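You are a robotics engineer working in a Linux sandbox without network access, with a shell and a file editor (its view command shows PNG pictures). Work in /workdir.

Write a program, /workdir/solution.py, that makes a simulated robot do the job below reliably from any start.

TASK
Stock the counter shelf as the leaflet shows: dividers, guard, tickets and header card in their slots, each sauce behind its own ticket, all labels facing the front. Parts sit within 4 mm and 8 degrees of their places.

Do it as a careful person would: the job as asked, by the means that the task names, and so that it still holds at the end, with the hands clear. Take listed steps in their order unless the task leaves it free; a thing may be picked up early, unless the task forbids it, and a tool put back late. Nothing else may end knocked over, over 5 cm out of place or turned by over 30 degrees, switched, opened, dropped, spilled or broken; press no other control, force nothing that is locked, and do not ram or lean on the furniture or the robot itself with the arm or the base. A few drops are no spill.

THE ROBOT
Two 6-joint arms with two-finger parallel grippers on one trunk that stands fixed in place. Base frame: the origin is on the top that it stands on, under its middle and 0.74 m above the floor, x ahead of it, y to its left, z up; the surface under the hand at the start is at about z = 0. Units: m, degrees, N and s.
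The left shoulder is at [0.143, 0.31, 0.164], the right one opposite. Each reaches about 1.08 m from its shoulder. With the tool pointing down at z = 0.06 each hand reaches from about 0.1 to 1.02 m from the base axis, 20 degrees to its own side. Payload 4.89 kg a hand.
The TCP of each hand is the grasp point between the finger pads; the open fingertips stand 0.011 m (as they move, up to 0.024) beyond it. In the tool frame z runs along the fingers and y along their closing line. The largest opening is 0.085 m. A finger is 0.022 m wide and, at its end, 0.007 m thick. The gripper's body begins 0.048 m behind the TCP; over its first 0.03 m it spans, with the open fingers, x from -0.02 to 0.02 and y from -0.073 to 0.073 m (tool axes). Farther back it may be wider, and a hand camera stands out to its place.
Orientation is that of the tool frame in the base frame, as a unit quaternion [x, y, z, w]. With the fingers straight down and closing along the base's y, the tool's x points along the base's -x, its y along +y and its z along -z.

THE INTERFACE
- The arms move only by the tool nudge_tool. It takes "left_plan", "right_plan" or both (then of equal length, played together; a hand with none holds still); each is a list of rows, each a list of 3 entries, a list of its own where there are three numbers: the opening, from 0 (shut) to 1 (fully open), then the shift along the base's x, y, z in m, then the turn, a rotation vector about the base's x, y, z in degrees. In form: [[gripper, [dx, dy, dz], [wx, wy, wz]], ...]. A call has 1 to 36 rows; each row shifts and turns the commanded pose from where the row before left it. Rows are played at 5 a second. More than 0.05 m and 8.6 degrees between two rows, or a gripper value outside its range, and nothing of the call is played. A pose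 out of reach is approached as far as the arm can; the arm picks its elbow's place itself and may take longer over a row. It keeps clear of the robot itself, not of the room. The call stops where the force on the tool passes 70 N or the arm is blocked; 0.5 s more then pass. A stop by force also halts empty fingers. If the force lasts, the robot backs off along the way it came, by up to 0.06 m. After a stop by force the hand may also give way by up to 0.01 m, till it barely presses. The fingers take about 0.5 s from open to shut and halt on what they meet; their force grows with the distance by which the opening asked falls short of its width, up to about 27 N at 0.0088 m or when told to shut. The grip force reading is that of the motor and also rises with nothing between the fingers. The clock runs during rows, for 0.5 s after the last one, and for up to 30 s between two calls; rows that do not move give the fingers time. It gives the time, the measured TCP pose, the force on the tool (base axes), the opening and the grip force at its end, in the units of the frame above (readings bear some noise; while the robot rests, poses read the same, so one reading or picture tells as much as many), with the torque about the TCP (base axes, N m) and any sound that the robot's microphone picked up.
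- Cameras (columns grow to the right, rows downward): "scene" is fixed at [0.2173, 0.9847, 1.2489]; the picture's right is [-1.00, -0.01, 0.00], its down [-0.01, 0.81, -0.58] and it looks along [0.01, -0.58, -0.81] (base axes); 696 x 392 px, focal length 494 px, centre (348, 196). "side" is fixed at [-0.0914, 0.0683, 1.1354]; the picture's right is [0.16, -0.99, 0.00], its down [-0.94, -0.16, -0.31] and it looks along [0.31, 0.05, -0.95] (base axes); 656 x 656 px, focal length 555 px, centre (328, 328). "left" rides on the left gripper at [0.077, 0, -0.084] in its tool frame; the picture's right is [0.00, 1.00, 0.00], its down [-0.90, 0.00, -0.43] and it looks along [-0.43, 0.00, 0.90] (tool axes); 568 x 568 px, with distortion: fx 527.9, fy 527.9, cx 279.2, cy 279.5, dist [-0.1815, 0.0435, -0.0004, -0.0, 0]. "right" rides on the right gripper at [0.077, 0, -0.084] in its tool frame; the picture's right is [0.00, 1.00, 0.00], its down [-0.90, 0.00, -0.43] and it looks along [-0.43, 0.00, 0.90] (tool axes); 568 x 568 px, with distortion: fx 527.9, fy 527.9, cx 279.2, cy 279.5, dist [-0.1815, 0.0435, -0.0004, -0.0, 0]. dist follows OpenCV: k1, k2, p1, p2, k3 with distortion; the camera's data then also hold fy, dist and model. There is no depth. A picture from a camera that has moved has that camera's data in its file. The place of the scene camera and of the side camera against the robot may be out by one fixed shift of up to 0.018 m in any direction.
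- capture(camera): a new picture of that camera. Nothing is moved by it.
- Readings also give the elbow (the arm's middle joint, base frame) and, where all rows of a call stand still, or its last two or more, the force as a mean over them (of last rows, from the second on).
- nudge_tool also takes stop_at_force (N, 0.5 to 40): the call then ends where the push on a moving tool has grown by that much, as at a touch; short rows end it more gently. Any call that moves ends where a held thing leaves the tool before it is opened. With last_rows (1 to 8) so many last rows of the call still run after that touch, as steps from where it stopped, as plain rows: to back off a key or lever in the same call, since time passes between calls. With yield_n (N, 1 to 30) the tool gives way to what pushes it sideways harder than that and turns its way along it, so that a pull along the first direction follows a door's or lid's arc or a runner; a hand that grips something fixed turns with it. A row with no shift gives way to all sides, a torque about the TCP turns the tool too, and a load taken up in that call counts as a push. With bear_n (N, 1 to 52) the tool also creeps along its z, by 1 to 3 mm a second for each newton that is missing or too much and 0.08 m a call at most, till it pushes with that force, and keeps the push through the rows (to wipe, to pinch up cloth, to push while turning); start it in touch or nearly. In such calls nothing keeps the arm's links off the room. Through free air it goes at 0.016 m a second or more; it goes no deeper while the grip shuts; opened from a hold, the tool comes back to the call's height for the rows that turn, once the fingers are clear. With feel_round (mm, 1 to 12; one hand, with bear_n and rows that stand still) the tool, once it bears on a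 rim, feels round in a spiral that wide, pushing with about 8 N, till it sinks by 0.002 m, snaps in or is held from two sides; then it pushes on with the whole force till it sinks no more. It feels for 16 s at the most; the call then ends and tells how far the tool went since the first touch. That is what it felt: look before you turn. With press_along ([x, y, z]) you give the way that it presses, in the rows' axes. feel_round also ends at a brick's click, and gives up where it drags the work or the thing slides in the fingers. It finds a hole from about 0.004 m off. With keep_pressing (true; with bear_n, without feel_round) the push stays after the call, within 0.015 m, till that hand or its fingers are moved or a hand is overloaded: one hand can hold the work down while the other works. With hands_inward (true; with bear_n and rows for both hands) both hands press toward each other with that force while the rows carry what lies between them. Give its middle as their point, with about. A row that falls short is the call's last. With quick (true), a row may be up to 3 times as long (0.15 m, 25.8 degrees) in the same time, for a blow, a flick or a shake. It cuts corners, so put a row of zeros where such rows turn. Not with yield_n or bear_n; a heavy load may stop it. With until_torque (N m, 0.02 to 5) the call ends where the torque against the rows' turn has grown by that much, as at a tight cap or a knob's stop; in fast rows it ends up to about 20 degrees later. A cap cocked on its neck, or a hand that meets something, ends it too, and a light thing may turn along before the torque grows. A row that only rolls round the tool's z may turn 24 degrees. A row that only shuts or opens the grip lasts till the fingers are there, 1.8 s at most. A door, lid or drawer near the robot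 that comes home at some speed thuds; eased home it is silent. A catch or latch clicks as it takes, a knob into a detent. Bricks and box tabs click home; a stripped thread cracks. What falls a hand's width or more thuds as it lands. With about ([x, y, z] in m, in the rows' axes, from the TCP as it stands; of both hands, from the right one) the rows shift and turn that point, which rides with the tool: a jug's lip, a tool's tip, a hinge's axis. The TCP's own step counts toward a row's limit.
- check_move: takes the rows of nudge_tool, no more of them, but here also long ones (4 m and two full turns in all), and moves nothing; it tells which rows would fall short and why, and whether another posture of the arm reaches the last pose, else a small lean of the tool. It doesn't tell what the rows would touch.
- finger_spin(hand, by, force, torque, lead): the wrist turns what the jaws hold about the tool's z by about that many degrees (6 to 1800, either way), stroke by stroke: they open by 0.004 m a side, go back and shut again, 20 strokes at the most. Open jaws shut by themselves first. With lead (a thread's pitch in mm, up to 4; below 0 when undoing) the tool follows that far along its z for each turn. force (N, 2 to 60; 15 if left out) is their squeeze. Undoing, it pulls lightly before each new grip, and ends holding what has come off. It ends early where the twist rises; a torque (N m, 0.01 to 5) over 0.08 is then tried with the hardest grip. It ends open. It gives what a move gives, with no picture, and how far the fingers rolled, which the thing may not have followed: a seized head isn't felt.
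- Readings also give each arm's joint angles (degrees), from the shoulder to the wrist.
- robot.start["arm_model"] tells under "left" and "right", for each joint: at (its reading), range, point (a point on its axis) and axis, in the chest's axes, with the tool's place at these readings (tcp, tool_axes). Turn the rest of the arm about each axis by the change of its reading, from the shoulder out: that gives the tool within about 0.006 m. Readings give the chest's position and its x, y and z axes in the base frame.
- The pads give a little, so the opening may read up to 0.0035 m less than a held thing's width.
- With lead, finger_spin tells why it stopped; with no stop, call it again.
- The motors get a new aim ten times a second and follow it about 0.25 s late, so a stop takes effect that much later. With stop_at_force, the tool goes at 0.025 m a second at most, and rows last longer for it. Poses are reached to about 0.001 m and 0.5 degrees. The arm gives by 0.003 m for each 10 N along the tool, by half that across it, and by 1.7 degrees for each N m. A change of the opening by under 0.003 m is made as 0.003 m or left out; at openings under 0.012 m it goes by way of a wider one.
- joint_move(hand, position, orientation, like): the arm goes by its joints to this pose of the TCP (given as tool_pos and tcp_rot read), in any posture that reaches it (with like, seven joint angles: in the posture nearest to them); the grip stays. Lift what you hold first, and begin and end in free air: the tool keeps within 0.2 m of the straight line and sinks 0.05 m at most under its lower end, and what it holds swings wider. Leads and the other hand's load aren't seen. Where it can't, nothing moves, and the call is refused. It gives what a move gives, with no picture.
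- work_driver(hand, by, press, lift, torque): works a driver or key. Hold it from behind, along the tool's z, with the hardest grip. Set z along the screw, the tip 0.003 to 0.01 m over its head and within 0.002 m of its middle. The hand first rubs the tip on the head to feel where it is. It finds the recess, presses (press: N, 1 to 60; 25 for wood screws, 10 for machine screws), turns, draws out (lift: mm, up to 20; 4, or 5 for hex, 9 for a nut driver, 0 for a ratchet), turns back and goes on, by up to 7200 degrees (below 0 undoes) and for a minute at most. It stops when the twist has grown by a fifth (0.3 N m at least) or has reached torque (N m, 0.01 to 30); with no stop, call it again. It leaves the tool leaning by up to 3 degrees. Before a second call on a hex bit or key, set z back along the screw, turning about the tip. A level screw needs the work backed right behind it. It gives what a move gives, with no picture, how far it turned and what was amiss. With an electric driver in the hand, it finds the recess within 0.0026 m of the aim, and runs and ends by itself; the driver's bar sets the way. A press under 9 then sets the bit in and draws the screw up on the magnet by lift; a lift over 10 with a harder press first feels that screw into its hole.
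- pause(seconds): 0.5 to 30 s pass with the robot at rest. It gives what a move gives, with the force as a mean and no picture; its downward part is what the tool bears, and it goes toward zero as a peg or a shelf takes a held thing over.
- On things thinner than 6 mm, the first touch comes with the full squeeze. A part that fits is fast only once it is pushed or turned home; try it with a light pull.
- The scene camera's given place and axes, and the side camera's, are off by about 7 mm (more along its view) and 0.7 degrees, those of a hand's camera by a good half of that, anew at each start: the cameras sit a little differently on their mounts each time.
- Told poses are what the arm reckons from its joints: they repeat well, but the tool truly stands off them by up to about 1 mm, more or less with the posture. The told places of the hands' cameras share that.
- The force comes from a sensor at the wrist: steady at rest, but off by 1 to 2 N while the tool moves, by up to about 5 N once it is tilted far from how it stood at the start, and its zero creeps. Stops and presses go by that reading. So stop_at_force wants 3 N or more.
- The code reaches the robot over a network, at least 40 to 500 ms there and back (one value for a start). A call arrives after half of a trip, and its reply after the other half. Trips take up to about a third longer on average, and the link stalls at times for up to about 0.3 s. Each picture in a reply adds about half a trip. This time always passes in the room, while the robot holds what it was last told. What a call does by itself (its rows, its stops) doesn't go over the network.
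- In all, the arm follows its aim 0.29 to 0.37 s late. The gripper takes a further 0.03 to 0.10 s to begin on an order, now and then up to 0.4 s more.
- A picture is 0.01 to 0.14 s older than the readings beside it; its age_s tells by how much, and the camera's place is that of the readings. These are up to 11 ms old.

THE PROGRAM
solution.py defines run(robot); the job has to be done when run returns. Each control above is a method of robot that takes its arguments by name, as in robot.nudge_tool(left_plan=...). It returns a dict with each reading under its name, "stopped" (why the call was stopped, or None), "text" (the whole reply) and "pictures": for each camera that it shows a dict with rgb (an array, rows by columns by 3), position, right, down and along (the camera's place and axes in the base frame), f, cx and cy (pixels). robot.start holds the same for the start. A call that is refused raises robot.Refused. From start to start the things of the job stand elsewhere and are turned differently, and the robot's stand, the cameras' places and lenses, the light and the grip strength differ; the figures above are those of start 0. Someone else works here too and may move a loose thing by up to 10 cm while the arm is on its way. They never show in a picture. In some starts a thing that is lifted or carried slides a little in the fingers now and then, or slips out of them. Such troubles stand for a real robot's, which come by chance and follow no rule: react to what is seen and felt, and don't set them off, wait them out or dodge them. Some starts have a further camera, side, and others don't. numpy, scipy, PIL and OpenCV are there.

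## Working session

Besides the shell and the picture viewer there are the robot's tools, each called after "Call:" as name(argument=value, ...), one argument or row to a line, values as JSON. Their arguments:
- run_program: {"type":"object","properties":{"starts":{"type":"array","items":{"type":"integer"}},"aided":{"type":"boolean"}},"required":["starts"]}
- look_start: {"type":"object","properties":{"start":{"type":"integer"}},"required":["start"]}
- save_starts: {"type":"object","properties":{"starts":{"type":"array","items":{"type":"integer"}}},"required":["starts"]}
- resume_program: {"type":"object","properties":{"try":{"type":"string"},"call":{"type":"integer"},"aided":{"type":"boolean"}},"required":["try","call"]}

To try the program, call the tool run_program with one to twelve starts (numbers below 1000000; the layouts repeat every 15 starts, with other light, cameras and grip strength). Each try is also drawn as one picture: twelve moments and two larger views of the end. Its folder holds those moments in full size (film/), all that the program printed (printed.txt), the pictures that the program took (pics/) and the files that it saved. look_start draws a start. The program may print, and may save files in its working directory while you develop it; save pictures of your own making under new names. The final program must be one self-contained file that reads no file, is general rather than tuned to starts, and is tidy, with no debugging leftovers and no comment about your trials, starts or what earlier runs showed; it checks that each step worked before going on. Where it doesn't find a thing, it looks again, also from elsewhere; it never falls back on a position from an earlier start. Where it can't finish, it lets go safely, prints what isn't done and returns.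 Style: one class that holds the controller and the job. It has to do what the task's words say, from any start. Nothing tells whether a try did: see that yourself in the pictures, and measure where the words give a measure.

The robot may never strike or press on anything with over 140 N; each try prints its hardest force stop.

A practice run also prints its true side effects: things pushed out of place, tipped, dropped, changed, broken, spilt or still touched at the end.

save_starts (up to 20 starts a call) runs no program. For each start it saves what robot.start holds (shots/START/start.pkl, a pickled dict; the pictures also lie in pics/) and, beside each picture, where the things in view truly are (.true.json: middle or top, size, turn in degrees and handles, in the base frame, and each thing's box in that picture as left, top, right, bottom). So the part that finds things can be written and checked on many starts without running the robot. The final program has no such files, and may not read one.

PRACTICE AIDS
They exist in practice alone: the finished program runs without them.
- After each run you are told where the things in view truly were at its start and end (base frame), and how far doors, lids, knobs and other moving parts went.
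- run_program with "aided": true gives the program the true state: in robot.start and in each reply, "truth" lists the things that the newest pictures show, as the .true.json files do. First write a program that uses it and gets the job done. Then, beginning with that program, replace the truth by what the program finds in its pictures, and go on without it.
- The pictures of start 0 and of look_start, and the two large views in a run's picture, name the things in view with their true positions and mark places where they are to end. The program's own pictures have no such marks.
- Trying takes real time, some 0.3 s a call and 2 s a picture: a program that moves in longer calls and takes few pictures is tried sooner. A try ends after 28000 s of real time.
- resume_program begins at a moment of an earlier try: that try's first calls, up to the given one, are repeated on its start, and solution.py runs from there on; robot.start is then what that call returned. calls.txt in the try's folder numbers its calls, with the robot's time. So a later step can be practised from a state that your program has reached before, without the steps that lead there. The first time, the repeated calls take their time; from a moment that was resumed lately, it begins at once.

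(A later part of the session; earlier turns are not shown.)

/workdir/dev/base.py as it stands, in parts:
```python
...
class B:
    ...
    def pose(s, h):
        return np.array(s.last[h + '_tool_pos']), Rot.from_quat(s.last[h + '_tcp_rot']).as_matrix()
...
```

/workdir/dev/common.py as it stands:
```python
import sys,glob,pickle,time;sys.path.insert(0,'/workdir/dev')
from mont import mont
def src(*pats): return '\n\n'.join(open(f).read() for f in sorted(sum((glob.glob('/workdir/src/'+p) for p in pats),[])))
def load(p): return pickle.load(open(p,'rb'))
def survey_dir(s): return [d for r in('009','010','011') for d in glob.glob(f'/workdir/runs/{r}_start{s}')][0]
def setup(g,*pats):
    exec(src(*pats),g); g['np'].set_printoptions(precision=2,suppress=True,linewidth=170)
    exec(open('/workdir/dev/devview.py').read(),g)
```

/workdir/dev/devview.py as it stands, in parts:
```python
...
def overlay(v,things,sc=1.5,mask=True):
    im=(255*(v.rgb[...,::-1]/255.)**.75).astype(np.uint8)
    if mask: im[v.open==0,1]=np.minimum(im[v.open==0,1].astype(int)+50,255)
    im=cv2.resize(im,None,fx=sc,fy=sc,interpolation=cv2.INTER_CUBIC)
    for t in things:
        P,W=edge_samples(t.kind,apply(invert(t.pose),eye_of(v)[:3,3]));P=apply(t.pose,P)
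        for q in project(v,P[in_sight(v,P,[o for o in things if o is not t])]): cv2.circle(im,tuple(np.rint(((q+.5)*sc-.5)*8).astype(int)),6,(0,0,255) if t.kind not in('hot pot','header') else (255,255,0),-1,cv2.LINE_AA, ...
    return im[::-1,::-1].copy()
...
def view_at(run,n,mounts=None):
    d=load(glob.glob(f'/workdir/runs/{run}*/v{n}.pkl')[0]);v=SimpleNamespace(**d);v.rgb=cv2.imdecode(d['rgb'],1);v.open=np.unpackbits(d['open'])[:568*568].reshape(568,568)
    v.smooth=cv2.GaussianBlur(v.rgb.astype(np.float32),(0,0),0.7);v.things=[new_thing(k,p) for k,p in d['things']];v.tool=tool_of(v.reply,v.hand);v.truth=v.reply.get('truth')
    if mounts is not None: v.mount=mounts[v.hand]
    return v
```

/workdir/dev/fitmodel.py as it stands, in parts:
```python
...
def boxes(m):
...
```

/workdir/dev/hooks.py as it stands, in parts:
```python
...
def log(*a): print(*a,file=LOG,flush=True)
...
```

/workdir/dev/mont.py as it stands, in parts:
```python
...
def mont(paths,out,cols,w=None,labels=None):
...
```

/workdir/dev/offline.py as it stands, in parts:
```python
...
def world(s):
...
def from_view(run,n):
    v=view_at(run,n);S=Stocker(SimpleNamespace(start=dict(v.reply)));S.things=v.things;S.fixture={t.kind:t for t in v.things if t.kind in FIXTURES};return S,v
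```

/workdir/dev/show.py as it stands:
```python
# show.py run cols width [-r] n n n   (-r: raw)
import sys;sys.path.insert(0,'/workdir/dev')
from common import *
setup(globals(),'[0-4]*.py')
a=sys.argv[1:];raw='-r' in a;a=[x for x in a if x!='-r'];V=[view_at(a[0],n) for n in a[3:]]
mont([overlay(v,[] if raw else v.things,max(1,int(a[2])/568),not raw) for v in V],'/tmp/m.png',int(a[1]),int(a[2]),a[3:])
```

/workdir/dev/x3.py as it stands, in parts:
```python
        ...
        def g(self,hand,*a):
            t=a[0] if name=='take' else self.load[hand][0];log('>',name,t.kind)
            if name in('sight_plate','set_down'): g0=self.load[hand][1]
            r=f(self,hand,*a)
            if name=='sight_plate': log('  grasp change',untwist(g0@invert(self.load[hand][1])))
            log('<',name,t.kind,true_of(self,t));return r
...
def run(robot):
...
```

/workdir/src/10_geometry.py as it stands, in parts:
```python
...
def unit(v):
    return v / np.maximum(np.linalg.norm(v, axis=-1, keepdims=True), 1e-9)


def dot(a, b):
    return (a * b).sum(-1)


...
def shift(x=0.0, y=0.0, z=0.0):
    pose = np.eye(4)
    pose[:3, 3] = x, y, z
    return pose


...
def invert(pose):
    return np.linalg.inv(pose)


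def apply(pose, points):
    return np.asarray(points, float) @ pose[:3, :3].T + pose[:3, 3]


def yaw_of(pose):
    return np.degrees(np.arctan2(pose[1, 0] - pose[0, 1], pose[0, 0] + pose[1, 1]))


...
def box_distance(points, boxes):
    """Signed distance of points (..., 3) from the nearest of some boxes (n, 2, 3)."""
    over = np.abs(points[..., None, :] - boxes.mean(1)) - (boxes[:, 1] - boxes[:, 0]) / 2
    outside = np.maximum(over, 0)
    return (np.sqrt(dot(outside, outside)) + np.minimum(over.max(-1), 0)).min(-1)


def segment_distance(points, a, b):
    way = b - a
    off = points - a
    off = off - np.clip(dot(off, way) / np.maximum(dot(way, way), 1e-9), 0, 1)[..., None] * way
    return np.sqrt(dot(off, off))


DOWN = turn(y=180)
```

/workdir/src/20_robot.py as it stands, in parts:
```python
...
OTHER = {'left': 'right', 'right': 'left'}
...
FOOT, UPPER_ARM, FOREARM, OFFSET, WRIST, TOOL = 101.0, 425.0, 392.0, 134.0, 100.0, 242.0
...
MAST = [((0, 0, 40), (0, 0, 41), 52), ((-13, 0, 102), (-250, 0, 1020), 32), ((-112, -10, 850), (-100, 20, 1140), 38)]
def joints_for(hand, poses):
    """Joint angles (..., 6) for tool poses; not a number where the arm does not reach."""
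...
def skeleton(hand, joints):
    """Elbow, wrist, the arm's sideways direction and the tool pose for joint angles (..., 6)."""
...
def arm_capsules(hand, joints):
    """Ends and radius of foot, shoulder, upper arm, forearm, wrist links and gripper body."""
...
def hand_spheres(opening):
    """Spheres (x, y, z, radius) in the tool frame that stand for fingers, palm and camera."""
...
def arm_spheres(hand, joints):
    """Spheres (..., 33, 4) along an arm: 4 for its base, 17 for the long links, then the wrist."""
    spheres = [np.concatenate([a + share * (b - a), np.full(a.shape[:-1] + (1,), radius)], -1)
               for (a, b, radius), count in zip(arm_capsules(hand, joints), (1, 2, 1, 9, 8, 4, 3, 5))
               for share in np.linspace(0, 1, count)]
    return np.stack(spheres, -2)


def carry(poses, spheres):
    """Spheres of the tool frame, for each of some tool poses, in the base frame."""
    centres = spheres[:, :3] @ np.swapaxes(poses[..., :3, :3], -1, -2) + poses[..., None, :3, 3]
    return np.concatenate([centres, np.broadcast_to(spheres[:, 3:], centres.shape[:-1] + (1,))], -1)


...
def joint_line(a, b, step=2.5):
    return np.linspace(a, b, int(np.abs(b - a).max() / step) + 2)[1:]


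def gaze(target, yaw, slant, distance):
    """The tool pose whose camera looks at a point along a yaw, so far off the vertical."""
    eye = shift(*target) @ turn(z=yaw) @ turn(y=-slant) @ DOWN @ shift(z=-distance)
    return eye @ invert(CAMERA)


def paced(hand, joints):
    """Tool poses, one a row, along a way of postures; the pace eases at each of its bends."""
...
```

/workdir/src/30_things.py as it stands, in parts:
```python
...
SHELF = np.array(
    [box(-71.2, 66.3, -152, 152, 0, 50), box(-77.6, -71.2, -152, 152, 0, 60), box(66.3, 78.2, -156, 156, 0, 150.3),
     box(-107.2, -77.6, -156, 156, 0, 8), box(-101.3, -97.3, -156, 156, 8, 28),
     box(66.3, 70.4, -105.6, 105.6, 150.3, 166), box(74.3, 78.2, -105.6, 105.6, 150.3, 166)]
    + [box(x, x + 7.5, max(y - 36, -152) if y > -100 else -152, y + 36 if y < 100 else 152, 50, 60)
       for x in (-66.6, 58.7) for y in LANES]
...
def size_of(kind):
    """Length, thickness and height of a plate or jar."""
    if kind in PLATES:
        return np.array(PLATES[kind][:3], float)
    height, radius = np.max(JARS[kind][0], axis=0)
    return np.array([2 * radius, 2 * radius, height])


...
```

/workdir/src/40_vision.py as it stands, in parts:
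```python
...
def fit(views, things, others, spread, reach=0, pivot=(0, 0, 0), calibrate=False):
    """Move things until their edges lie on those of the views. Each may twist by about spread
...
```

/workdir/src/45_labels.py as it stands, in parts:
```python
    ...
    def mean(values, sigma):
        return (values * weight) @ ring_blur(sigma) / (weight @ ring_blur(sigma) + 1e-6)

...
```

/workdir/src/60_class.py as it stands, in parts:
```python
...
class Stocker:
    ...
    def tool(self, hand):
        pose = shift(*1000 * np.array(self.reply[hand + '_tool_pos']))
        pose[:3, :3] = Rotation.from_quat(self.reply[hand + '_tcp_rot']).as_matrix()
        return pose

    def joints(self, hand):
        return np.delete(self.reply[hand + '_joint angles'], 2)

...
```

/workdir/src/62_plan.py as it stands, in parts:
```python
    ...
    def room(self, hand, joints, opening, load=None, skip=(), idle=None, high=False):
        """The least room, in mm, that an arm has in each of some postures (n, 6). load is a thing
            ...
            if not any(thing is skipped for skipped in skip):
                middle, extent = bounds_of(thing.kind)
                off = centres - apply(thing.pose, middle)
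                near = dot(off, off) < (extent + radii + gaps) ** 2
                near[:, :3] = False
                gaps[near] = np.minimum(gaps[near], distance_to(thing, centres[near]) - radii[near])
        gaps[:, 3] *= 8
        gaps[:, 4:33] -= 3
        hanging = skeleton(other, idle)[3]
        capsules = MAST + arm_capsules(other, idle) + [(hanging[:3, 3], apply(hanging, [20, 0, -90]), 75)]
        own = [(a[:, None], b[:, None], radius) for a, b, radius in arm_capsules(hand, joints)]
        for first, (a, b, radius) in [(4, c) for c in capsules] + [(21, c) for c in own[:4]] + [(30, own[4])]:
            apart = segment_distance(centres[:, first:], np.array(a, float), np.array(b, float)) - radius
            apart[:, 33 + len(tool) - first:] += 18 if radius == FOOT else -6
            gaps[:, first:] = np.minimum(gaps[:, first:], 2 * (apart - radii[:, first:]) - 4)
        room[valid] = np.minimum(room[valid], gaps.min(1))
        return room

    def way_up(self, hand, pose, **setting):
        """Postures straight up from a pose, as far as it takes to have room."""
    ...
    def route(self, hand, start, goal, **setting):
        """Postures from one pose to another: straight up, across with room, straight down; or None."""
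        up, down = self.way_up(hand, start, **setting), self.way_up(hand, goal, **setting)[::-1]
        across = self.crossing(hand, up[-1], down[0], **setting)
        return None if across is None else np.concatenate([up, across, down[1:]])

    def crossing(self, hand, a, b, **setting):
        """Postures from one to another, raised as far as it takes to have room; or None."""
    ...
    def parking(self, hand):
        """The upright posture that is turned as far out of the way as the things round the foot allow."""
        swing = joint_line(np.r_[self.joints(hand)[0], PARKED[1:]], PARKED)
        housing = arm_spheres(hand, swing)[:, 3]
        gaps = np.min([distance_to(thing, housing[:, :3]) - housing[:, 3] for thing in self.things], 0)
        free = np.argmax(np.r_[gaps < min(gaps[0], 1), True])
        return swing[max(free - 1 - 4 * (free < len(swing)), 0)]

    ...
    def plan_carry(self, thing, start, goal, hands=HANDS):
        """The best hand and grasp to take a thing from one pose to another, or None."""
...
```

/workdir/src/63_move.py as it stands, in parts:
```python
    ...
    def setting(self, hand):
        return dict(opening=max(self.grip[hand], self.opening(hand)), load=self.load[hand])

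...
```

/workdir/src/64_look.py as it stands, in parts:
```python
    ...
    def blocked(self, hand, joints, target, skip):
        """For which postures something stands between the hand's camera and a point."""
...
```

View /workdir/runs/017_start1/film.png

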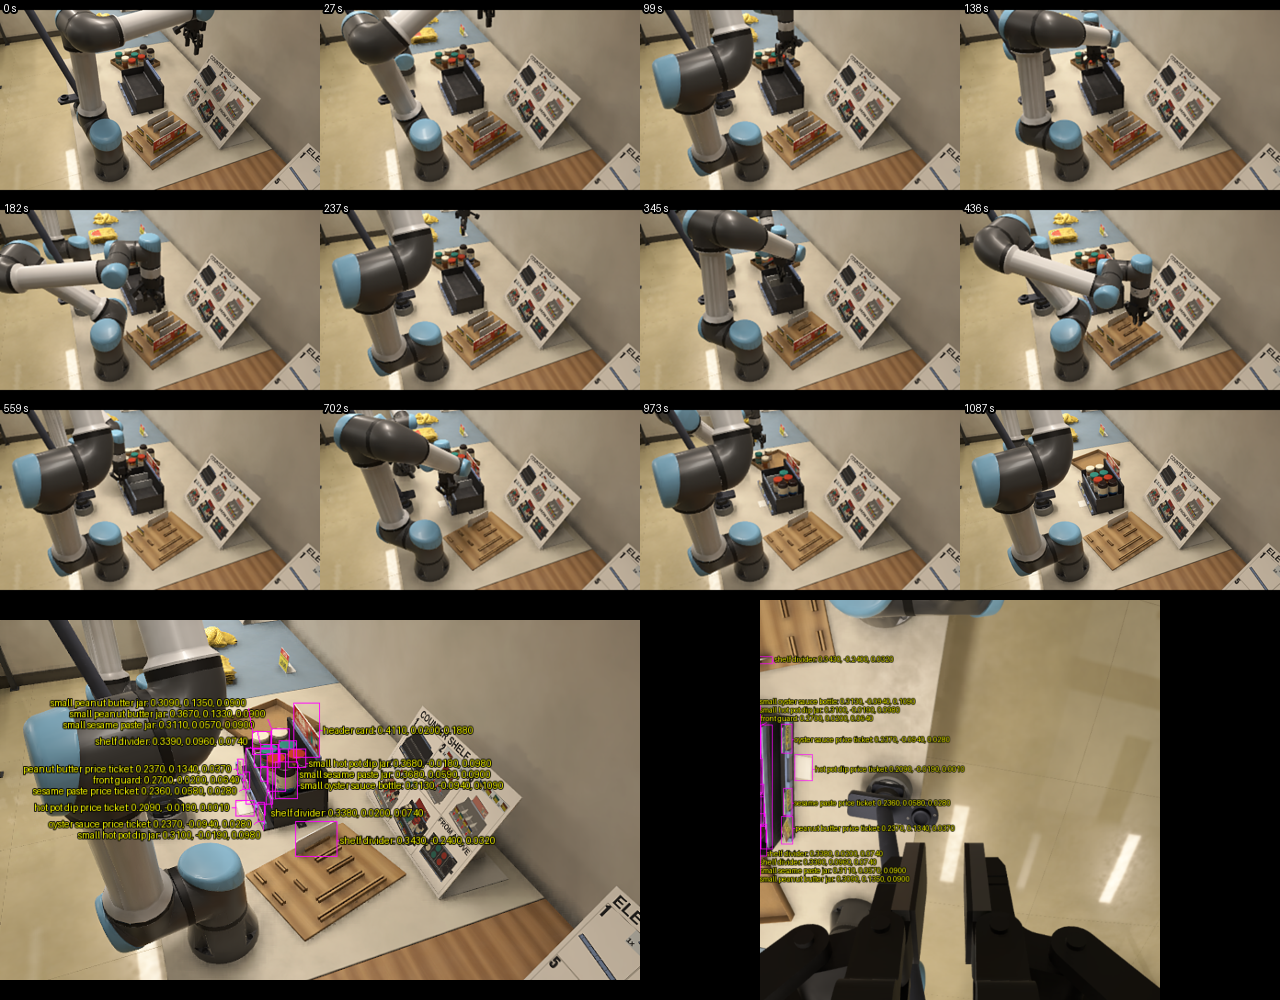

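```bash
cd /workdir; ls -l --time-style=full-iso runs/017_start1/{v0,v10,v29,v32,v36,v63,v80}.pkl runs/017_start1/film.png | awk '{print $7,$9}'; grep -v "'name'" runs/017_start1/log.txt | awk '/^pic 35/,/^pic 37/' | cut -c1-260; echo; grep -v "'name'" runs/017_start1/log.txt | awk '/^pic 55/,/^pic 58/' | cut -c1-220;  python3 dev/show.py 017 4 480 30 31 44 45 52 53 56 57 58 60 61 62
```

```text
00:00:00.000000000 runs/017_start1/film.png
14:54:35.597615208 runs/017_start1/v0.pkl
14:56:32.774389032 runs/017_start1/v10.pkl
14:59:40.712476454 runs/017_start1/v29.pkl
15:00:40.347816493 runs/017_start1/v32.pkl
15:01:47.968883474 runs/017_start1/v36.pkl
15:10:46.273743197 runs/017_start1/v63.pkl
15:15:57.591960589 runs/017_start1/v80.pkl
pic 35 left t 345.0
  refit [35] shelf 0.8 [-1.07  1.7  -0.21 -0.08 -0.    0.09]
  refit [34] divider 0.8 [ 0.   -1.52  0.    0.11  0.   -0.1 ]
  refit [35] divider 0.85 [ 0.14 -0.    0.3  -0.    0.32  0.  ]
  refit [34, 35] divider 0.84 [ 0.1  -0.02  0.03  0.04 -0.07 -0.06]
  grasp change [ 0.34 -1.54  0.43  0.15  0.25 -0.16]
< sight_plate divider (array([ 1.1, -1.7,  0.4]), np.float64(-0.3), 0)
 play r n2 t347 [338.2  20.3 114.5] err [-0.3 -0.5  0.3] [ 0.02 -0.13 -0.26] F [ 0.1  0.4 -0.3] T [-0.06, 0.02, 0.02] op 2.7 {'stop_at_force': 5}  
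 play r n14 t351 [338.2  20.3  94.5] err [-0.3  0.1  2.6] [ 0.02 -0.02 -0.26] F [0.2 0.7 0.7] T [-0.08, 0.02, -0.01] op 2.7 {'stop_at_force': 3} stopped in row 15 (right hand): the force on the tool changed by as much as was asked; the commanded pose now lies 
 play r n1 t353 [337.9  20.4  97.1] err [0. 0. 0.] [0. 0. 0.] F [-0.1  0.9  0.3] T [-0.13, -0.03, -0.01] op 14.0   
 play r n13 t357 [337.9  20.4 157.1] err [-0.5 -0.3 -0.3] [-0.   -0.11  0.  ] F [-0.1  0.6 -0.9] T [-0.08, -0.02, -0.02] op 14.0 {'stop_at_force': 10}  
pic 36 left t 356.8
  refit [36] shelf 0.84 [-1.06  1.71 -0.14 -0.08 -0.02  0.09]
  refit [36] divider 0.91 [-0.51  0.    0.52 -0.32 -0.2  -0.  ]
< insert divider (array([ 0.7, -1.2,  0.3]), np.float64(-0.0), 0)
> take divider
 play l n37 t362 [-99.  290.  687.8] err [ 395.  -213.5 -239.9] [-21.1    9.88   7.99] F [-1.3  0.   0.2] T [0.06, -0.12, 0.07] op 85.3   ['left hand out of reach, approached as far as the arm can: row 15 (row 15: the arm would meet the other arm; short by 0.0
!! an arm cannot get out of the way
pic 37 right t 361.8

pic 55 left t 609.1
  refit [55] ticket 0.86 [-0.07 -2.03 -0.01  0.06  0.   -0.09]
 play l n5 t612 [ 174.4 -303.7  100.1] err [-1.1  0.6  0.2] [-0.39  0.35 -0.27] F [-0.4  0.   0.5] T [0.03, -0.04, 0.0] op 14.0 {'stop_at_force': 8}  
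 play l n9 t615 [ 174.4 -303.7   60.1] err [-0.4  0.2  0.1] [-0.3   0.28 -0.27] F [-0.2  0.2  0.6] T [0.0, 0.01, 0.03] op 14.0 {'stop_at_force': 6}  
 play l n1 t617 [ 174.4 -303.7   60.1] err [-0.2  0.2  0.2] [-0.37  0.19 -0.27] F [1.  0.1 0.8] T [0.05, -0.04, 0.04] op 1.6   
< take ticket (array([ 0.4,  0.3, -0.2]), np.float64(0.1), 0)
 play l n5 t619 [ 174.4 -303.7   80.1] err [-0.8  0.4 -0. ] [-0.39  0.35 -0.27] F [-0.3  0.   0.2] T [0.03, 0.01, -0.01] op 1.6 {'stop_at_force': 15}  
 play l n24 t625 [235.2 -17.3  94.3] err [-0.7  0.2  0.4] [ 0.04  0.25 -0.43] F [-0.2  0.4  0.3] T [-0.03, -0.01, 0.02] op 1.6   
> insert ticket
> sight_plate ticket
pic 56 left t 625.2
  refit [56] shelf 0.68 [-0.5   0.29  0.01  0.    0.    0.13]
 play r n25 t629 [140.9 -70.5 158.4] err [-167.1   27.1  362.4] [-17.99   8.48  42.38] F [-0.3  0.9 -0.9] T [-0.09, -0.04, -0.02] op 85.3   ["right hand out of reach, approached as far as the arm can: row 11 (row 11: the
 play r n27 t636 [ 78.1 -58.2 196.2] err [-0.3 -0.8  0.1] [0.02 0.04 0.07] F [ 0.8  1.4 -0.7] T [-0.14, 0.07, -0.07] op 85.3   
pic 57 right t 635.9
  refit [57] shelf 0.9 [ 2.52 -1.68  0.39  0.07 -0.03 -0.22]
  refit [56] ticket 0.69 [-0.    1.08  0.   -0.02  0.   -0.06]
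  refit [57] ticket 0.94 [-0.56 -0.   -0.81 -0.    0.03  0.  ]
  refit [56, 57] ticket 0.86 [-0.02  0.04 -0.02  0.02  0.    0.02]
  grasp change [-0.58  1.12 -0.83  0.    0.03 -0.03]
< sight_plate ticket (array([ 0.5,  0.2, -0.6]), np.float64(-0.4), 0)
 play l n2 t638 [233.7 -17.8  89.1] err [-0.5  0.3  0.3] [ 0.07  0.25 -0.11] F [-0.4  0.5  0.3] T [-0.04, -0.04, 0.01] op 1.6 {'stop_at_force': 5}  
 play l n21 t641 [233.7 -17.8  59.1] err [-0.6  0.5 17. ] [-0.01  0.17 -0.11] F [-0.7 -0.2  1. ] T [0.03, -0.07, 0.01] op 1.6 {'stop_at_force': 3} stopped in row 12 (left hand): the force on the tool changed by as much a
 play l n1 t648 [233.1 -17.3  76.1] err [ -2.2  -0.7 -15.8] [ 0.08  0.08 -0.  ] F [-0.6  0.6  1.1] T [-0.02, -0.07, 0.01] op 1.6 {'bear_n': 6, 'feel_round': 3, 'press_along': [0, 0, -1]} stopped in row 2 (left hand): it 
 play l n1 t649 [230.9 -18.   59.1] err [0.1 0.  1.2] [-0.08 -0.08  0.  ] F [-0.6  0.8  3.4] T [-0.01, -0.02, 0.01] op 1.6 {'stop_at_force': 4}  
 play l n1 t651 [230.9 -18.   59.1] err [ 0.1 -0.2 -0. ] [-0.08 -0.08  0.  ] F [-0.5  0.1  0.5] T [0.02, -0.05, 0.0] op 14.0   
 play l n13 t655 [230.9 -18.  119.1] err [-0.3 -0.  -0.3] [-0.08 -0.08  0.  ] F [-0.3  0.  -0.2] T [0.04, -0.02, -0.01] op 14.0 {'stop_at_force': 10}  
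pic 58 right t 654.8
```

View /tmp/m.png

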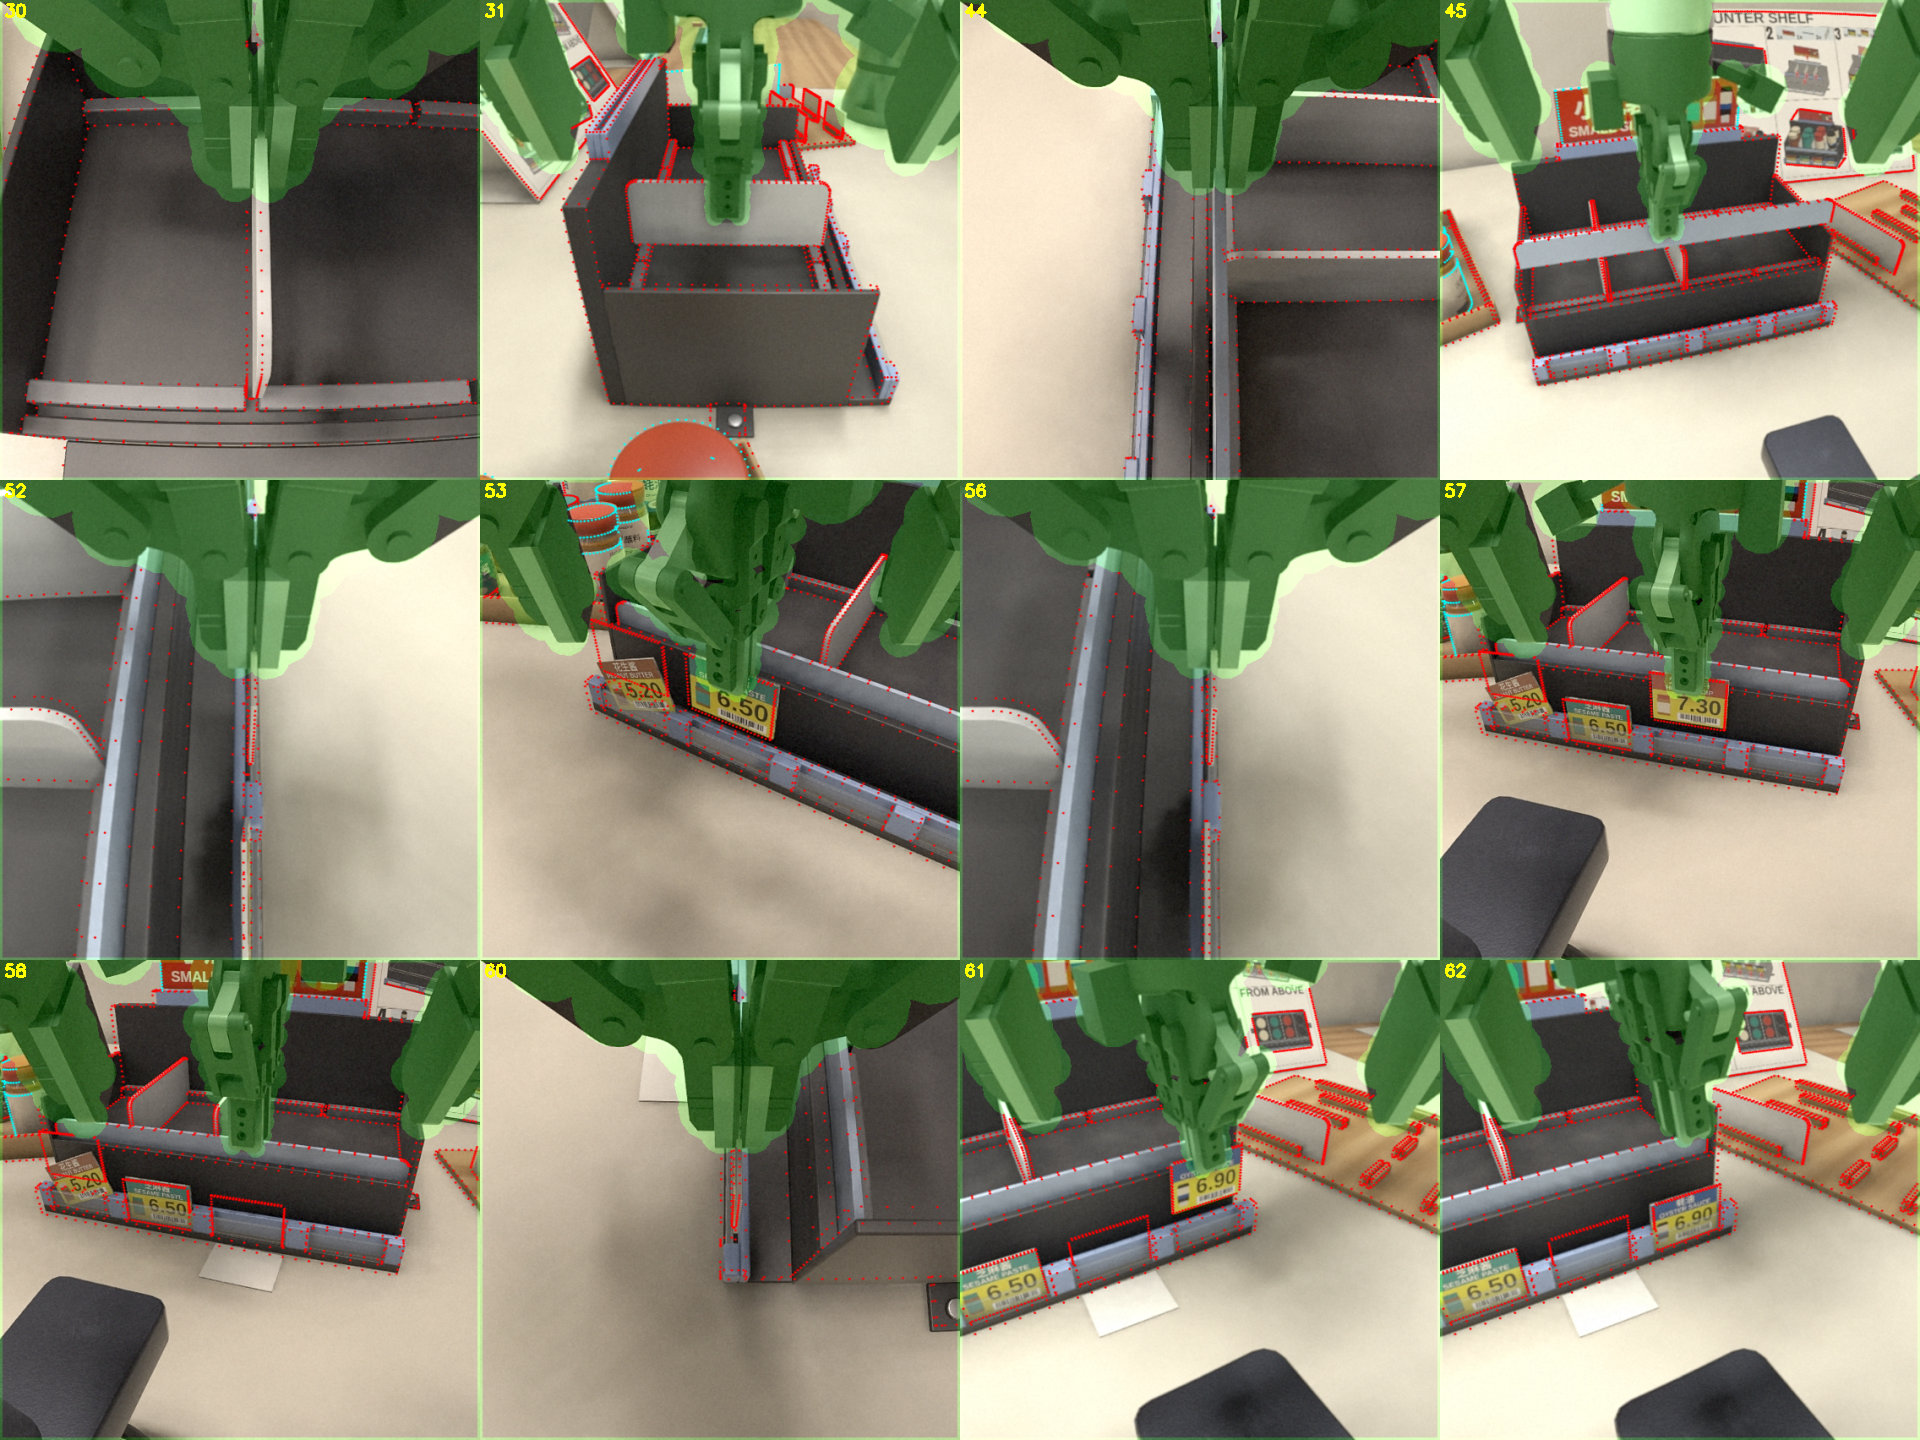

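```bash
cd /workdir; for d in runs/010_*; do echo $d $(ls -l --time-style=full-iso $d/s*.pkl | awk '{print substr($7,1,8)}' | sort | sed -n '1p;$p'); done; head -12 runs/017_start1/calls.txt | cut -c1-200; python3 - <<'E'
import re,os,glob
L=open('/workdir/runs/017_start1/log.txt').read().split('\n')
P=[(int(m[1]),float(m[2])) for l in L for m in [re.match(r'pic (\d+) \w+ t ([\d.]+)',l)] if m]
t0=os.path.getmtime('/workdir/runs/017_start1/v0.pkl')
print([(n,round(t),round(os.path.getmtime(f'/workdir/runs/017_start1/v{n}.pkl')-t0)) for n,t in P if n in(0,9,10,14,19,20,24,28,29,33,39,43,47,51,55,59,63,66,69,72,75,80)])
E
grep -o "left hand out of reach.*" runs/017_start1/log.txt | cut -c1-400; grep -o "right hand out of reach.*" runs/017_start1/log.txt | cut -c1-400; nproc
```

```text
runs/010_start0 13:15:07 13:15:55
runs/010_start1 13:14:36 13:15:31
runs/010_start11 13:14:40 13:15:35
runs/010_start12 13:15:05 13:16:01
runs/010_start13 13:14:18 13:15:06
runs/010_start2 13:14:42 13:15:32
runs/010_start3 13:14:13 13:15:11
runs/010_start5 13:15:01 13:15:53
runs/010_start6 13:14:17 13:15:21
runs/010_start7 13:15:11 13:15:59
runs/010_start8 13:14:14 13:15:11
runs/010_start9 13:14:44 13:15:39
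1 3.2 s nudge_tool
2 6.4 s nudge_tool
3 11.3 s nudge_tool
4 11.6 s capture
5 14.0 s nudge_tool
6 14.2 s capture
7 21.2 s nudge_tool
8 21.5 s capture
9 26.7 s nudge_tool
10 26.9 s capture
11 29.8 s nudge_tool
12 30.0 s capture
[(0, 11, 0), (9, 51, 50), (10, 100, 117), (14, 119, 141), (19, 152, 179), (20, 171, 197), (24, 201, 234), (28, 237, 279), (29, 261, 305), (33, 321, 381), (39, 381, 462), (43, 439, 554), (47, 509, 658), (51, 543, 703), (55, 609, 804), (59, 674, 885), (63, 745, 971), (66, 787, 1022), (69, 830, 1082), (72, 870, 1143), (75, 916, 1200), (80, 973, 1282)]
left hand out of reach, approached as far as the arm can: row 15 (row 15: the arm would meet the other arm; short by 0.022 m and 2.0 degrees)']
right hand out of reach, approached as far as the arm can: row 2 (row 2: the arm would meet the other arm; short by 0.005 m and 0.0 degrees)']
right hand out of reach, approached as far as the arm can: row 11 (row 11: the arm would meet the robot's body; short by 0.034 m and 4.0 degrees)"]
2
```

```bash
cd /workdir; cat > /tmp/g.py <<'E'
import sys;A=sys.argv[1:];sys.argv=sys.argv[:1]
exec(open('/workdir/dev/offline.py').read())
def pair(S,h,q):
    A=arm_spheres(h,q);A=np.r_[A,carry(skeleton(h,q)[3],hand_spheres(85))];o=OTHER[h];hang=S.tool(o)
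    C=MAST+arm_capsules(o,S.joints(o))+[(hang[:3,3],apply(hang,[20,0,-90]),75)]
    D=np.array([segment_distance(A[:,:3],np.array(a,float),np.array(b,float))-r-A[:,3] for a,b,r in C]);D[:,:4]=999
    i,j=np.unravel_index(D.argmin(),D.shape);return (int(i),int(j),round(D.min()))
S,v=from_view('017',36);h='left';up=S.way_up(h,S.aim[h],**S.setting(h));ac=S.crossing(h,up[-1],S.parking(h),**S.setting(h));P=paced(h,np.r_[up,ac]);print(len(P),S.joints('left'),S.joints('right'))
print([(k+1,)+pair(S,h,joints_for(h,p)) for k,p in enumerate(P[:20])])
S2,v=from_view('017',37);print(S2.joints('left'),pair(S2,'left',S2.joints('left')))
E
python3 /tmp/g.py; grep -v "'name'" runs/017_start1/log.txt | awk '/^pic 47/,/^pic 51/' | cut -c1-330; grep -v "'name'" runs/017_start1/log.txt | grep -v '^ play\|^pic' | tail -42
```

```text
37 [  0.8 -26.9 134.3 107.8  60.3 -89. ] [ 42.9   7.8 110.6 118.5  90.2  43. ]
[(1, 11, 33, 55), (2, 11, 33, 53), (3, 11, 33, 53), (4, 11, 33, 60), (5, 11, 33, 72), (6, 11, 33, 88), (7, 9, 33, 82), (8, 9, 33, 80), (9, 9, 33, 80), (10, 9, 33, 74), (11, 9, 33, 60), (12, 9, 33, 43), (13, 9, 34, 31), (14, 9, 34, 10), (15, 9, 34, 7), (16, 9, 34, 23), (17, 9, 34, 42), (18, 8, 34, 58), (19, 8, 34, 80), (20, 8, 34, 107)]
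[ 22.1 -18.2  93.2  75.5  66.8 -69.7] (9, 34, 6)
pic 47 left t 509.3
  refit [47] ticket 1.0 [-0.06 -1.37 -0.   -0.09 -0.   -0.57]
 play l n5 t512 [ 201.9 -389.2  101.6] err [-0.8  0.5  0.4] [-0.02 -0.04 -0.28] F [-0.1 -0.1  0.7] T [0.0, 0.01, 0.04] op 13.5 {'stop_at_force': 8}  
 play l n8 t515 [ 201.9 -389.2   61.6] err [-0.7  0.5  0.2] [-0.02 -0.04 -0.28] F [0.  0.  1.1] T [0.02, 0.02, 0.03] op 13.5 {'stop_at_force': 6}  
 play l n1 t517 [ 201.9 -389.2   61.6] err [-0.5  0.6  0.2] [-0.01 -0.04 -0.19] F [0.9 0.  0.9] T [0.08, -0.05, 0.03] op 1.6   
< take ticket (array([ 0.3,  0. , -0.2]), np.float64(0.0), 1)
 play l n4 t519 [ 201.9 -389.2   81.6] err [-1.1 -0.  -0.3] [-0.02 -0.04 -0.28] F [-0.2 -0.5  0. ] T [0.1, -0.04, 0.01] op 1.6 {'stop_at_force': 15}  
 play l n26 t525 [236.7 121.6  95.8] err [-0.5 -0.2  0.4] [-0.23 -0.14 -0.18] F [0.4 0.2 0.7] T [-0.04, 0.05, 0.02] op 1.6   
> insert ticket
> sight_plate ticket
pic 48 left t 525.4
  refit [48] shelf 0.67 [-0.95  2.03 -0.04 -0.   -0.    0.  ]
 play r n1 t528 [ -99.  -290.   687.8] err [ 0.1  0.5 -0.4] [ 0.03 -0.32 -0.02] F [-0.8  0.9 -0.5] T [-0.13, -0.13, -0.02] op 85.3   
!! no view of the ticket
pic 49 left t 528.0
pic 50 right t 528.0
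 play l n1 t532 [236.7 121.6  95.8] err [-0.5 -0.2  0.4] [-0.23 -0.14 -0.18] F [0.2 0.  0.6] T [0.01, 0.02, 0.01] op 14.0   
 play l n12 t536 [236.7 121.6 155.8] err [-1.   0.1  0.2] [-0.23 -0.14 -0.18] F [ 0.2 -0.1 -0.1] T [0.0, 0.05, -0.01] op 14.0 {'stop_at_force': 10}  
> take ticket
 play l n26 t543 [ 258.8 -358.9  120.2] err [-0.7 -0.1  0.6] [-0.03 -0.12 -0.24] F [-0.6  0.4  0.7] T [-0.03, -0.1, 0.03] op 14.0   
pic 51 left t 542.7
  refit [71] hot pot 0.63 [ 1.21  0.91  0.   -0.   -0.    0.  ]
< set_down hot pot (array([-0.1,  0.2, -0.2]), np.float64(-1.4), 0)
> take hot pot
  refit [72] hot pot 0.62 [-0.71 -0.95 -0.05  0.    0.    0.  ]
< take hot pot (array([-0.8, -0.2, -0.1]), np.float64(0.4), 0)
> set_down hot pot
  refit [73] shelf 0.74 [ 0.07 -0.15  0.18  0.    0.    0.  ]
  refit [73] hot pot 0.71 [-0.67  0.15  0.74  0.24  0.22 -0.  ]
  refit [74] hot pot 0.72 [ 0.39  0.2   0.    0.    0.   -0.  ]
< set_down hot pot (array([-0.7,  1.1, -0. ]), np.float64(0.0), 0)
> take sesame
  refit [75] sesame 0.68 [-0.3  -0.41 -0.03  0.   -0.    0.  ]
< take sesame (array([-0.1, -0.5, -0. ]), np.float64(0.3), 0)
> set_down sesame
  refit [76] shelf 0.95 [ 0.62 -0.03 -0.04 -0.    0.    0.1 ]
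  refit [76] sesame 0.81 [-0.72 -1.14 -0.52 -0.55 -0.16  0.  ]
  refit [77] sesame 0.0 [0. 0. 0. 0. 0. 0.]
!! cannot make out the sesame
> take sesame
  refit [80] sesame 0.73 [ 0.24 -0.12 -0.02  0.    0.   -0.  ]
< take sesame (array([ 0.2,  0.7, -0. ]), np.float64(-0.2), 0)
> set_down sesame
  refit [81] shelf 0.74 [-0.59 -0.21  0.07  0.   -0.   -0.02]
  refit [81] sesame 0.62 [-1.85 -1.19  1.05 -0.29  0.62  0.  ]
  refit [82] sesame 0.66 [ 0.72  0.44 -0.    0.   -0.   -0.  ]
< set_down sesame (array([-0.9,  0.6,  0. ]), np.float64(-0.7), 0)
> take peanut
  refit [83] peanut 0.73 [ 0.13 -0.3   0.   -0.   -0.    0.  ]
< take peanut (array([-0.5,  1.4,  0. ]), np.float64(0.3), 0)
> set_down peanut
  refit [84] shelf 0.78 [ 0.15  0.26  0.01  0.   -0.   -0.01]
  refit [84] peanut 0.62 [-0.66  1.39  0.56  1.06  0.21 -0.  ]
  refit [85] peanut 0.68 [ 0.35 -0.89 -0.    0.   -0.   -0.  ]
< set_down peanut (array([-0.7,  0.8,  0. ]), np.float64(-0.8), 0)
> take peanut
  refit [86] peanut 0.72 [ 0.28 -0.06  0.   -0.   -0.    0.  ]
< take peanut (array([1.2, 0.6, 0. ]), np.float64(0.4), 0)
> set_down peanut
  refit [87] shelf 0.84 [-0.24 -0.09 -0.07 -0.    0.   -0.01]
  refit [87] peanut 0.59 [-0.89  0.46  0.45  0.46  0.3  -0.  ]
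  refit [88] peanut 0.68 [ 0.74  0.6   0.   -0.   -0.    0.  ]
< set_down peanut (array([-0.4,  0. , -0. ]), np.float64(-0.3), 0)
```

```bash
cd /workdir; python3 - <<'E'
p='src/62_plan.py';s=open(p).read()
old=s[s.index("        hanging = skeleton(other, idle)[3]"):s.index("        room[valid] = np.minimum(room[valid], gaps.min(1))")]
new='''        hanging = skeleton(other, idle)[3]
        fixed = arm_capsules(other, idle) + [(hanging[:3, 3], apply(hanging, [20, 0, -90]), 75)]
        fixed = MAST + fixed[:3] + [(a, b, radius + 12) for a, b, radius in fixed[3:]]
        own = [(a[:, None], b[:, None], radius) for a, b, radius in arm_capsules(hand, joints)]
        for first, (a, b, radius) in [(4, c) for c in fixed] + [(21, c) for c in own[:4]] + [(30, own[4])]:
            apart = segment_distance(centres[:, first:], np.array(a, float), np.array(b, float)) - radius
            apart[:, 33 + len(tool) - first:] += 18 if radius == FOOT else -6
            gaps[:, first:] = np.minimum(gaps[:, first:], 2 * (apart - radii[:, first:]) - 4)
'''
s=s.replace(old,new);open(p,'w').write(s)
E
cat > /tmp/g.py <<'E'
import sys;A=sys.argv[1:];sys.argv=sys.argv[:1]
exec(open('/workdir/dev/offline.py').read())
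S,v=from_view('017',48);h='right';t=[t for t in S.things if t.kind=='ticket'][0];target=t.pose[:3,3];print(target,S.joints('left'))
W=np.array(list(product(range(-180, 180, 15), (35,45,55,65,75), (264,330,420,520))), float)
P=np.array([gaze(target,*w) for w in W]);J=joints_for(h,P);t0=time.time();r=S.room(h,J,85,high=True);print(time.time()-t0);r2=S.room(h,J,85)
for k in np.flatnonzero(r2>5):
    if abs(W[k,0])<100: print(W[k],r[k].round(),r2[k].round(),S.blocked(h,J[k:k+1],target,t),S.route(h,S.aim[h],P[k],opening=85,load=None) is not None,end=' | ')
S,v=from_view('017',56);h='right';t=[t for t in S.things if t.kind=='ticket'][2];target=t.pose[:3,3]
q=joints_for(h,shift(-167.1,27.1,362.4)@shift(140.9,-70.5,158.4)@np.eye(4)@DOWN);print(q)
import cProfile,pstats
S,job=world(1);cProfile.run("S.plan_carry(job[10],job[10].pose,job[10].place)",'/tmp/p');pstats.Stats('/tmp/p').sort_stats('tottime').print_stats(6)
E
python3 /tmp/g.py | cut -c1-2500
```

```text
[236.37 132.28  42.2 ] [ 41.7  -7.4 135.2 122.   96.7 -48.1]
0.13124489784240723
[-15.  35. 520.] 37.0 37.0 [False] True | [-15.  45. 420.] 37.0 37.0 [False] True | [  0.  35. 520.] 37.0 37.0 [False] True | [ 15.  35. 520.] 37.0 37.0 [False] True | [ 30.  35. 420.] 24.0 24.0 [False] True | [ 30.  35. 520.] 37.0 37.0 [False] True | [ 30.  55. 264.] 18.0 18.0 [False] False | [ 30.  75. 520.] 37.0 37.0 [False] True | [ 45.  35. 420.] 37.0 37.0 [False] True | [ 45.  35. 520.] 37.0 37.0 [False] True | [ 45.  45. 330.] 21.0 21.0 [False] False | [ 45.  45. 420.] 37.0 37.0 [False] True | [ 45.  45. 520.] 37.0 37.0 [False] True | [ 45.  55. 264.] 16.0 16.0 [False] False | [ 45.  55. 330.] 37.0 37.0 [False] False | [ 45.  55. 420.] 37.0 37.0 [False] True | [ 45.  55. 520.] 37.0 37.0 [False] True | [ 45.  65. 264.] 9.0 37.0 [False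] False | [ 45.  65. 330.] 37.0 37.0 [False] False | [ 45.  65. 520.] 37.0 37.0 [False] True | [ 45.  75. 264.] 5.0 37.0 [False] False | [ 45.  75. 420.] 7.0 7.0 [False] False | [ 45.  75. 520.] 23.0 23.0 [False] True | [ 60.  35. 420.] 37.0 37.0 [False] True | [ 60.  35. 520.] 37.0 37.0 [False] True | [ 60.  45. 330.] 14.0 14.0 [False] True | [ 60.  45. 420.] 37.0 37.0 [False] True | [ 60.  45. 520.] 37.0 37.0 [False] True | [ 60.  55. 264.] 15.0 15.0 [False] False | [ 60.  55. 330.] 37.0 37.0 [False] False | [ 60.  55. 420.] 37.0 37.0 [False] True | [ 60.  55. 520.] 37.0 37.0 [False] True | [ 60.  65. 264.] 9.0 37.0 [False] False | [ 60.  65. 330.] 17.0 17.0 [False] False | [ 60.  65. 420.] 7.0 7.0 [False] True | [ 60.  75. 264.] 5.0 8.0 [False] False | [ 75.  35. 420.] 37.0 37.0 [False] True | [ 75.  35. 520.] 37.0 37.0 [False] True | [ 75.  45. 420.] 37.0 37.0 [False] True | [ 75.  45. 520.] 37.0 37.0 [False] True | [ 75.  55. 264.] 16.0 16.0 [False] False | [ 75.  55. 330.] 37.0 37.0 [False] True | [ 75.  55. 420.] 37.0 37.0 [False] True | [ 75.  55. 520.] 37.0 37.0 [False] True | [ 75.  65. 264.] 9.0 31.0 [False] False | [ 75.  65. 330.] 10.0 10.0 [False] True | [ 75.  65. 420.] 21.0 21.0 [False] True | [ 90.  35. 420.] 37.0 37.0 [False] True | [ 90.  35. 520.] 37.0 37.0 [False] True | [ 90.  45. 420.] 37.0 37.0 [False] True | [ 90.  45. 520.] 37.0 37.0 [False] True | [ 90.  55. 264.] 17.0 17.0 [False] False | [ 90.  55. 330.] 37.0 37.0 [False] True | [ 90.  55. 420.] 37.0 37.0 [False] True | [ 90.  55. 520.] 37.0 37.0 [False] True | [ 90.  65. 264.] 9.0 28.0 [False] False | [ 90.  65. 330.] 33.0 33.0 [False] True | [ 90.  65. 420.] 37.0 37.0 [False] True | [ 90.  65. 520.] 37.0 37.0 [False] True | [ 90.  75. 264.]
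Sun Dec 27 15:29:50 2026    /tmp/p

         95643 function calls in 0.759 seconds

   Ordered by: internal time
   List reduced from 162 to 6 due to restriction <6>

   ncalls  tottime  percall  cumtime  percall filename:lineno(function)
     3591    0.334    0.000    0.334    0.000 {method 'reduce' of 'numpy.ufunc' objects}
       20    0.091    0.005    0.736    0.037 <string>:865(room)
      462    0.088    0.000    0.282    0.001 <string>:89(box_distance)
      340    0.079    0.000    0.210    0.001 <string>:96(segment_distance)
     1942    0.053    0.000    0.267    0.000 <string>:21(dot)
      882    0.008    0.000    0.008    0.000 <string>:57(apply)
```

```bash
cd /workdir; python3 - <<'E'
p='src/10_geometry.py';s=open(p).read()
s=s.replace("    return (a * b).sum(-1)","    return np.einsum('...i,...i->...', a, b)")
s=s.replace("return v / np.maximum(np.linalg.norm(v, axis=-1, keepdims=True), 1e-9)","return v / np.maximum(np.sqrt(dot(v, v)), 1e-9)[..., None]")
old=s[s.index("    over = np.abs(points[..., None, :]"):s.index("def segment_distance")]
s=s.replace(old,'''    middle, half = boxes.mean(1), (boxes[:, 1] - boxes[:, 0]) / 2
    over = np.array([np.abs(np.subtract.outer(middle[:, k], points[..., k])).T - half[:, k] for k in range(3)]).T
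    return (np.sqrt(sum(np.maximum(over[..., k], 0) ** 2 for k in range(3))) + np.minimum(over.max(-1), 0)).min(0)


''')
open(p,'w').write(s)
E
cat > /tmp/g.py <<'E'
import sys;A=sys.argv[1:];sys.argv=sys.argv[:1]
exec(open('/workdir/dev/offline.py').read())
def b0(points,boxes):
    over = np.abs(points[..., None, :] - boxes.mean(1)) - (boxes[:, 1] - boxes[:, 0]) / 2
    outside = np.maximum(over, 0)
    return (np.sqrt((outside*outside).sum(-1)) + np.minimum(over.max(-1), 0)).min(-1)
def b1(points,boxes):
    flat=np.reshape(points,(-1,3)).T.astype(np.float32)[:,None];low,high=boxes.transpose(1,2,0)[...,None].astype(np.float32)
    over=np.maximum(low-flat,flat-high)
    return (np.sqrt((np.maximum(over,0)**2).sum(0))+np.minimum(over.max(0),0)).min(0).reshape(np.shape(points)[:-1])
P=np.random.randn(5000,3)*100
for f in(b0,box_distance,b1):
    t0=time.time();r=f(P,SHELF);print(time.time()-t0,np.abs(r-b0(P,SHELF)).max())
def pair(S,h,q):
    A=arm_spheres(h,q);A=np.r_[A,carry(skeleton(h,q)[3],hand_spheres(85))]
    D=np.array([segment_distance(A[:,:3],np.array(a,float),np.array(b,float))-r-A[:,3] for a,b,r in MAST]);D[:,:4]=999
    i,j=np.unravel_index(D.argmin(),D.shape);return (int(i),int(j),round(D.min()))
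S,v=from_view('017',56);h='right';t=[t for t in S.things if t.kind=='ticket'][2];target=t.pose[:3,3]
W=np.array(list(product(yaw_of(t.pose)+90+np.arange(-180, 180, 15), (35,45,55,65), 263.6*np.array((1,1.25,1.6)))), float)
P=np.array([gaze(target,*w) for w in W]);k=np.linalg.norm(P[:,:3,3]-[140.9,-70.5,158.4],axis=1).argmin();print(W[k],P[k][:3,3])
q=joints_for(h,P[k]);J=paced(h,np.r_[[S.joints(h)],joint_line(S.joints(h),q)]);print(len(J),[(i+1,p[:3,3].round().tolist())+pair(S,h,joints_for(h,p)) for i,p in enumerate(J) if 5<i<16])
E
python3 /tmp/g.py | cut -c1-1500
```

```text
0.018151283264160156 0.0
0.0040547847747802734 0.0
0.010305643081665039 3.367881009808116e-05
[ 29.68  55.   263.6 ] [140.89 -70.54 158.42]
25 [(7, [-64.0, -114.0, 590.0], 2, 27, 49), (8, [-53.0, -90.0, 568.0], 2, 27, 37), (9, [-41.0, -68.0, 544.0], 1, 58, 18), (10, [-28.0, -49.0, 519.0], 1, 58, 5), (11, [-14.0, -32.0, 493.0], 1, 58, 3), (12, [0.0, -18.0, 466.0], 1, 60, 5), (13, [15.0, -7.0, 439.0], 1, 60, 12), (14, [30.0, 1.0, 411.0], 1, 60, 23), (15, [44.0, 6.0, 384.0], 1, 60, 33), (16, [59.0, 8.0, 356.0], 1, 68, 42)]
```

```bash
cd /workdir; cat > /tmp/g.py <<'E'
import sys;A=sys.argv[1:];sys.argv=sys.argv[:1]
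exec(open('/workdir/dev/offline.py').read())
L=[]
for n in (48,52,56,60,30,34,40,44):
    v=view_at('017',n);k,g=v.load;t=min([t for t in v.things if t.kind==k],key=lambda t:np.abs(t.pose-v.tool@invert(g)).max())
    b=t.pose.copy();r=fit([v],[t],v.things,[0,1.5,0,.3,0,.5],20,(g[0,3],0,size_of(k)[2]));print(n,v.hand,k,r,(invert(v.tool)@t.pose)[1,3].round(2),v.mount)
    im=overlay(v,[t],2,False);L.append(im[200:800,456:696])
mont(L,'/tmp/m.png',8,240)
E
python3 /tmp/g.py | cut -c1-1500
```

```text
48 left ticket [(66, np.float32(0.7121212))] -0.72 [ 2.44 -1.43  1.66 -0.1  -0.04 -0.31]
52 left ticket [(54, np.float32(0.8703704))] -0.41 [ 2.44 -1.43  1.66 -0.1  -0.04 -0.31]
56 left ticket [(41, np.float32(0.68719465))] 1.08 [ 2.44 -1.43  1.66 -0.1  -0.04 -0.31]
60 right ticket [(54, np.float32(0.90851694))] 2.04 [ 4.07 -3.03 -4.38 -0.27  0.13 -0.12]
30 right divider [(86, np.float32(0.8652887))] -1.83 [ 4.07 -3.03 -4.38 -0.27  0.13 -0.12]
34 right divider [(84, np.float32(0.8021569))] -1.52 [ 4.07 -3.03 -4.38 -0.27  0.13 -0.12]
40 right header [(31, np.float32(0.9791782))] -0.69 [ 4.07 -3.03 -4.38 -0.27  0.13 -0.12]
44 right guard [(21, np.float32(0.9796876))] -0.99 [ 4.07 -3.03 -4.38 -0.27  0.13 -0.12]
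```

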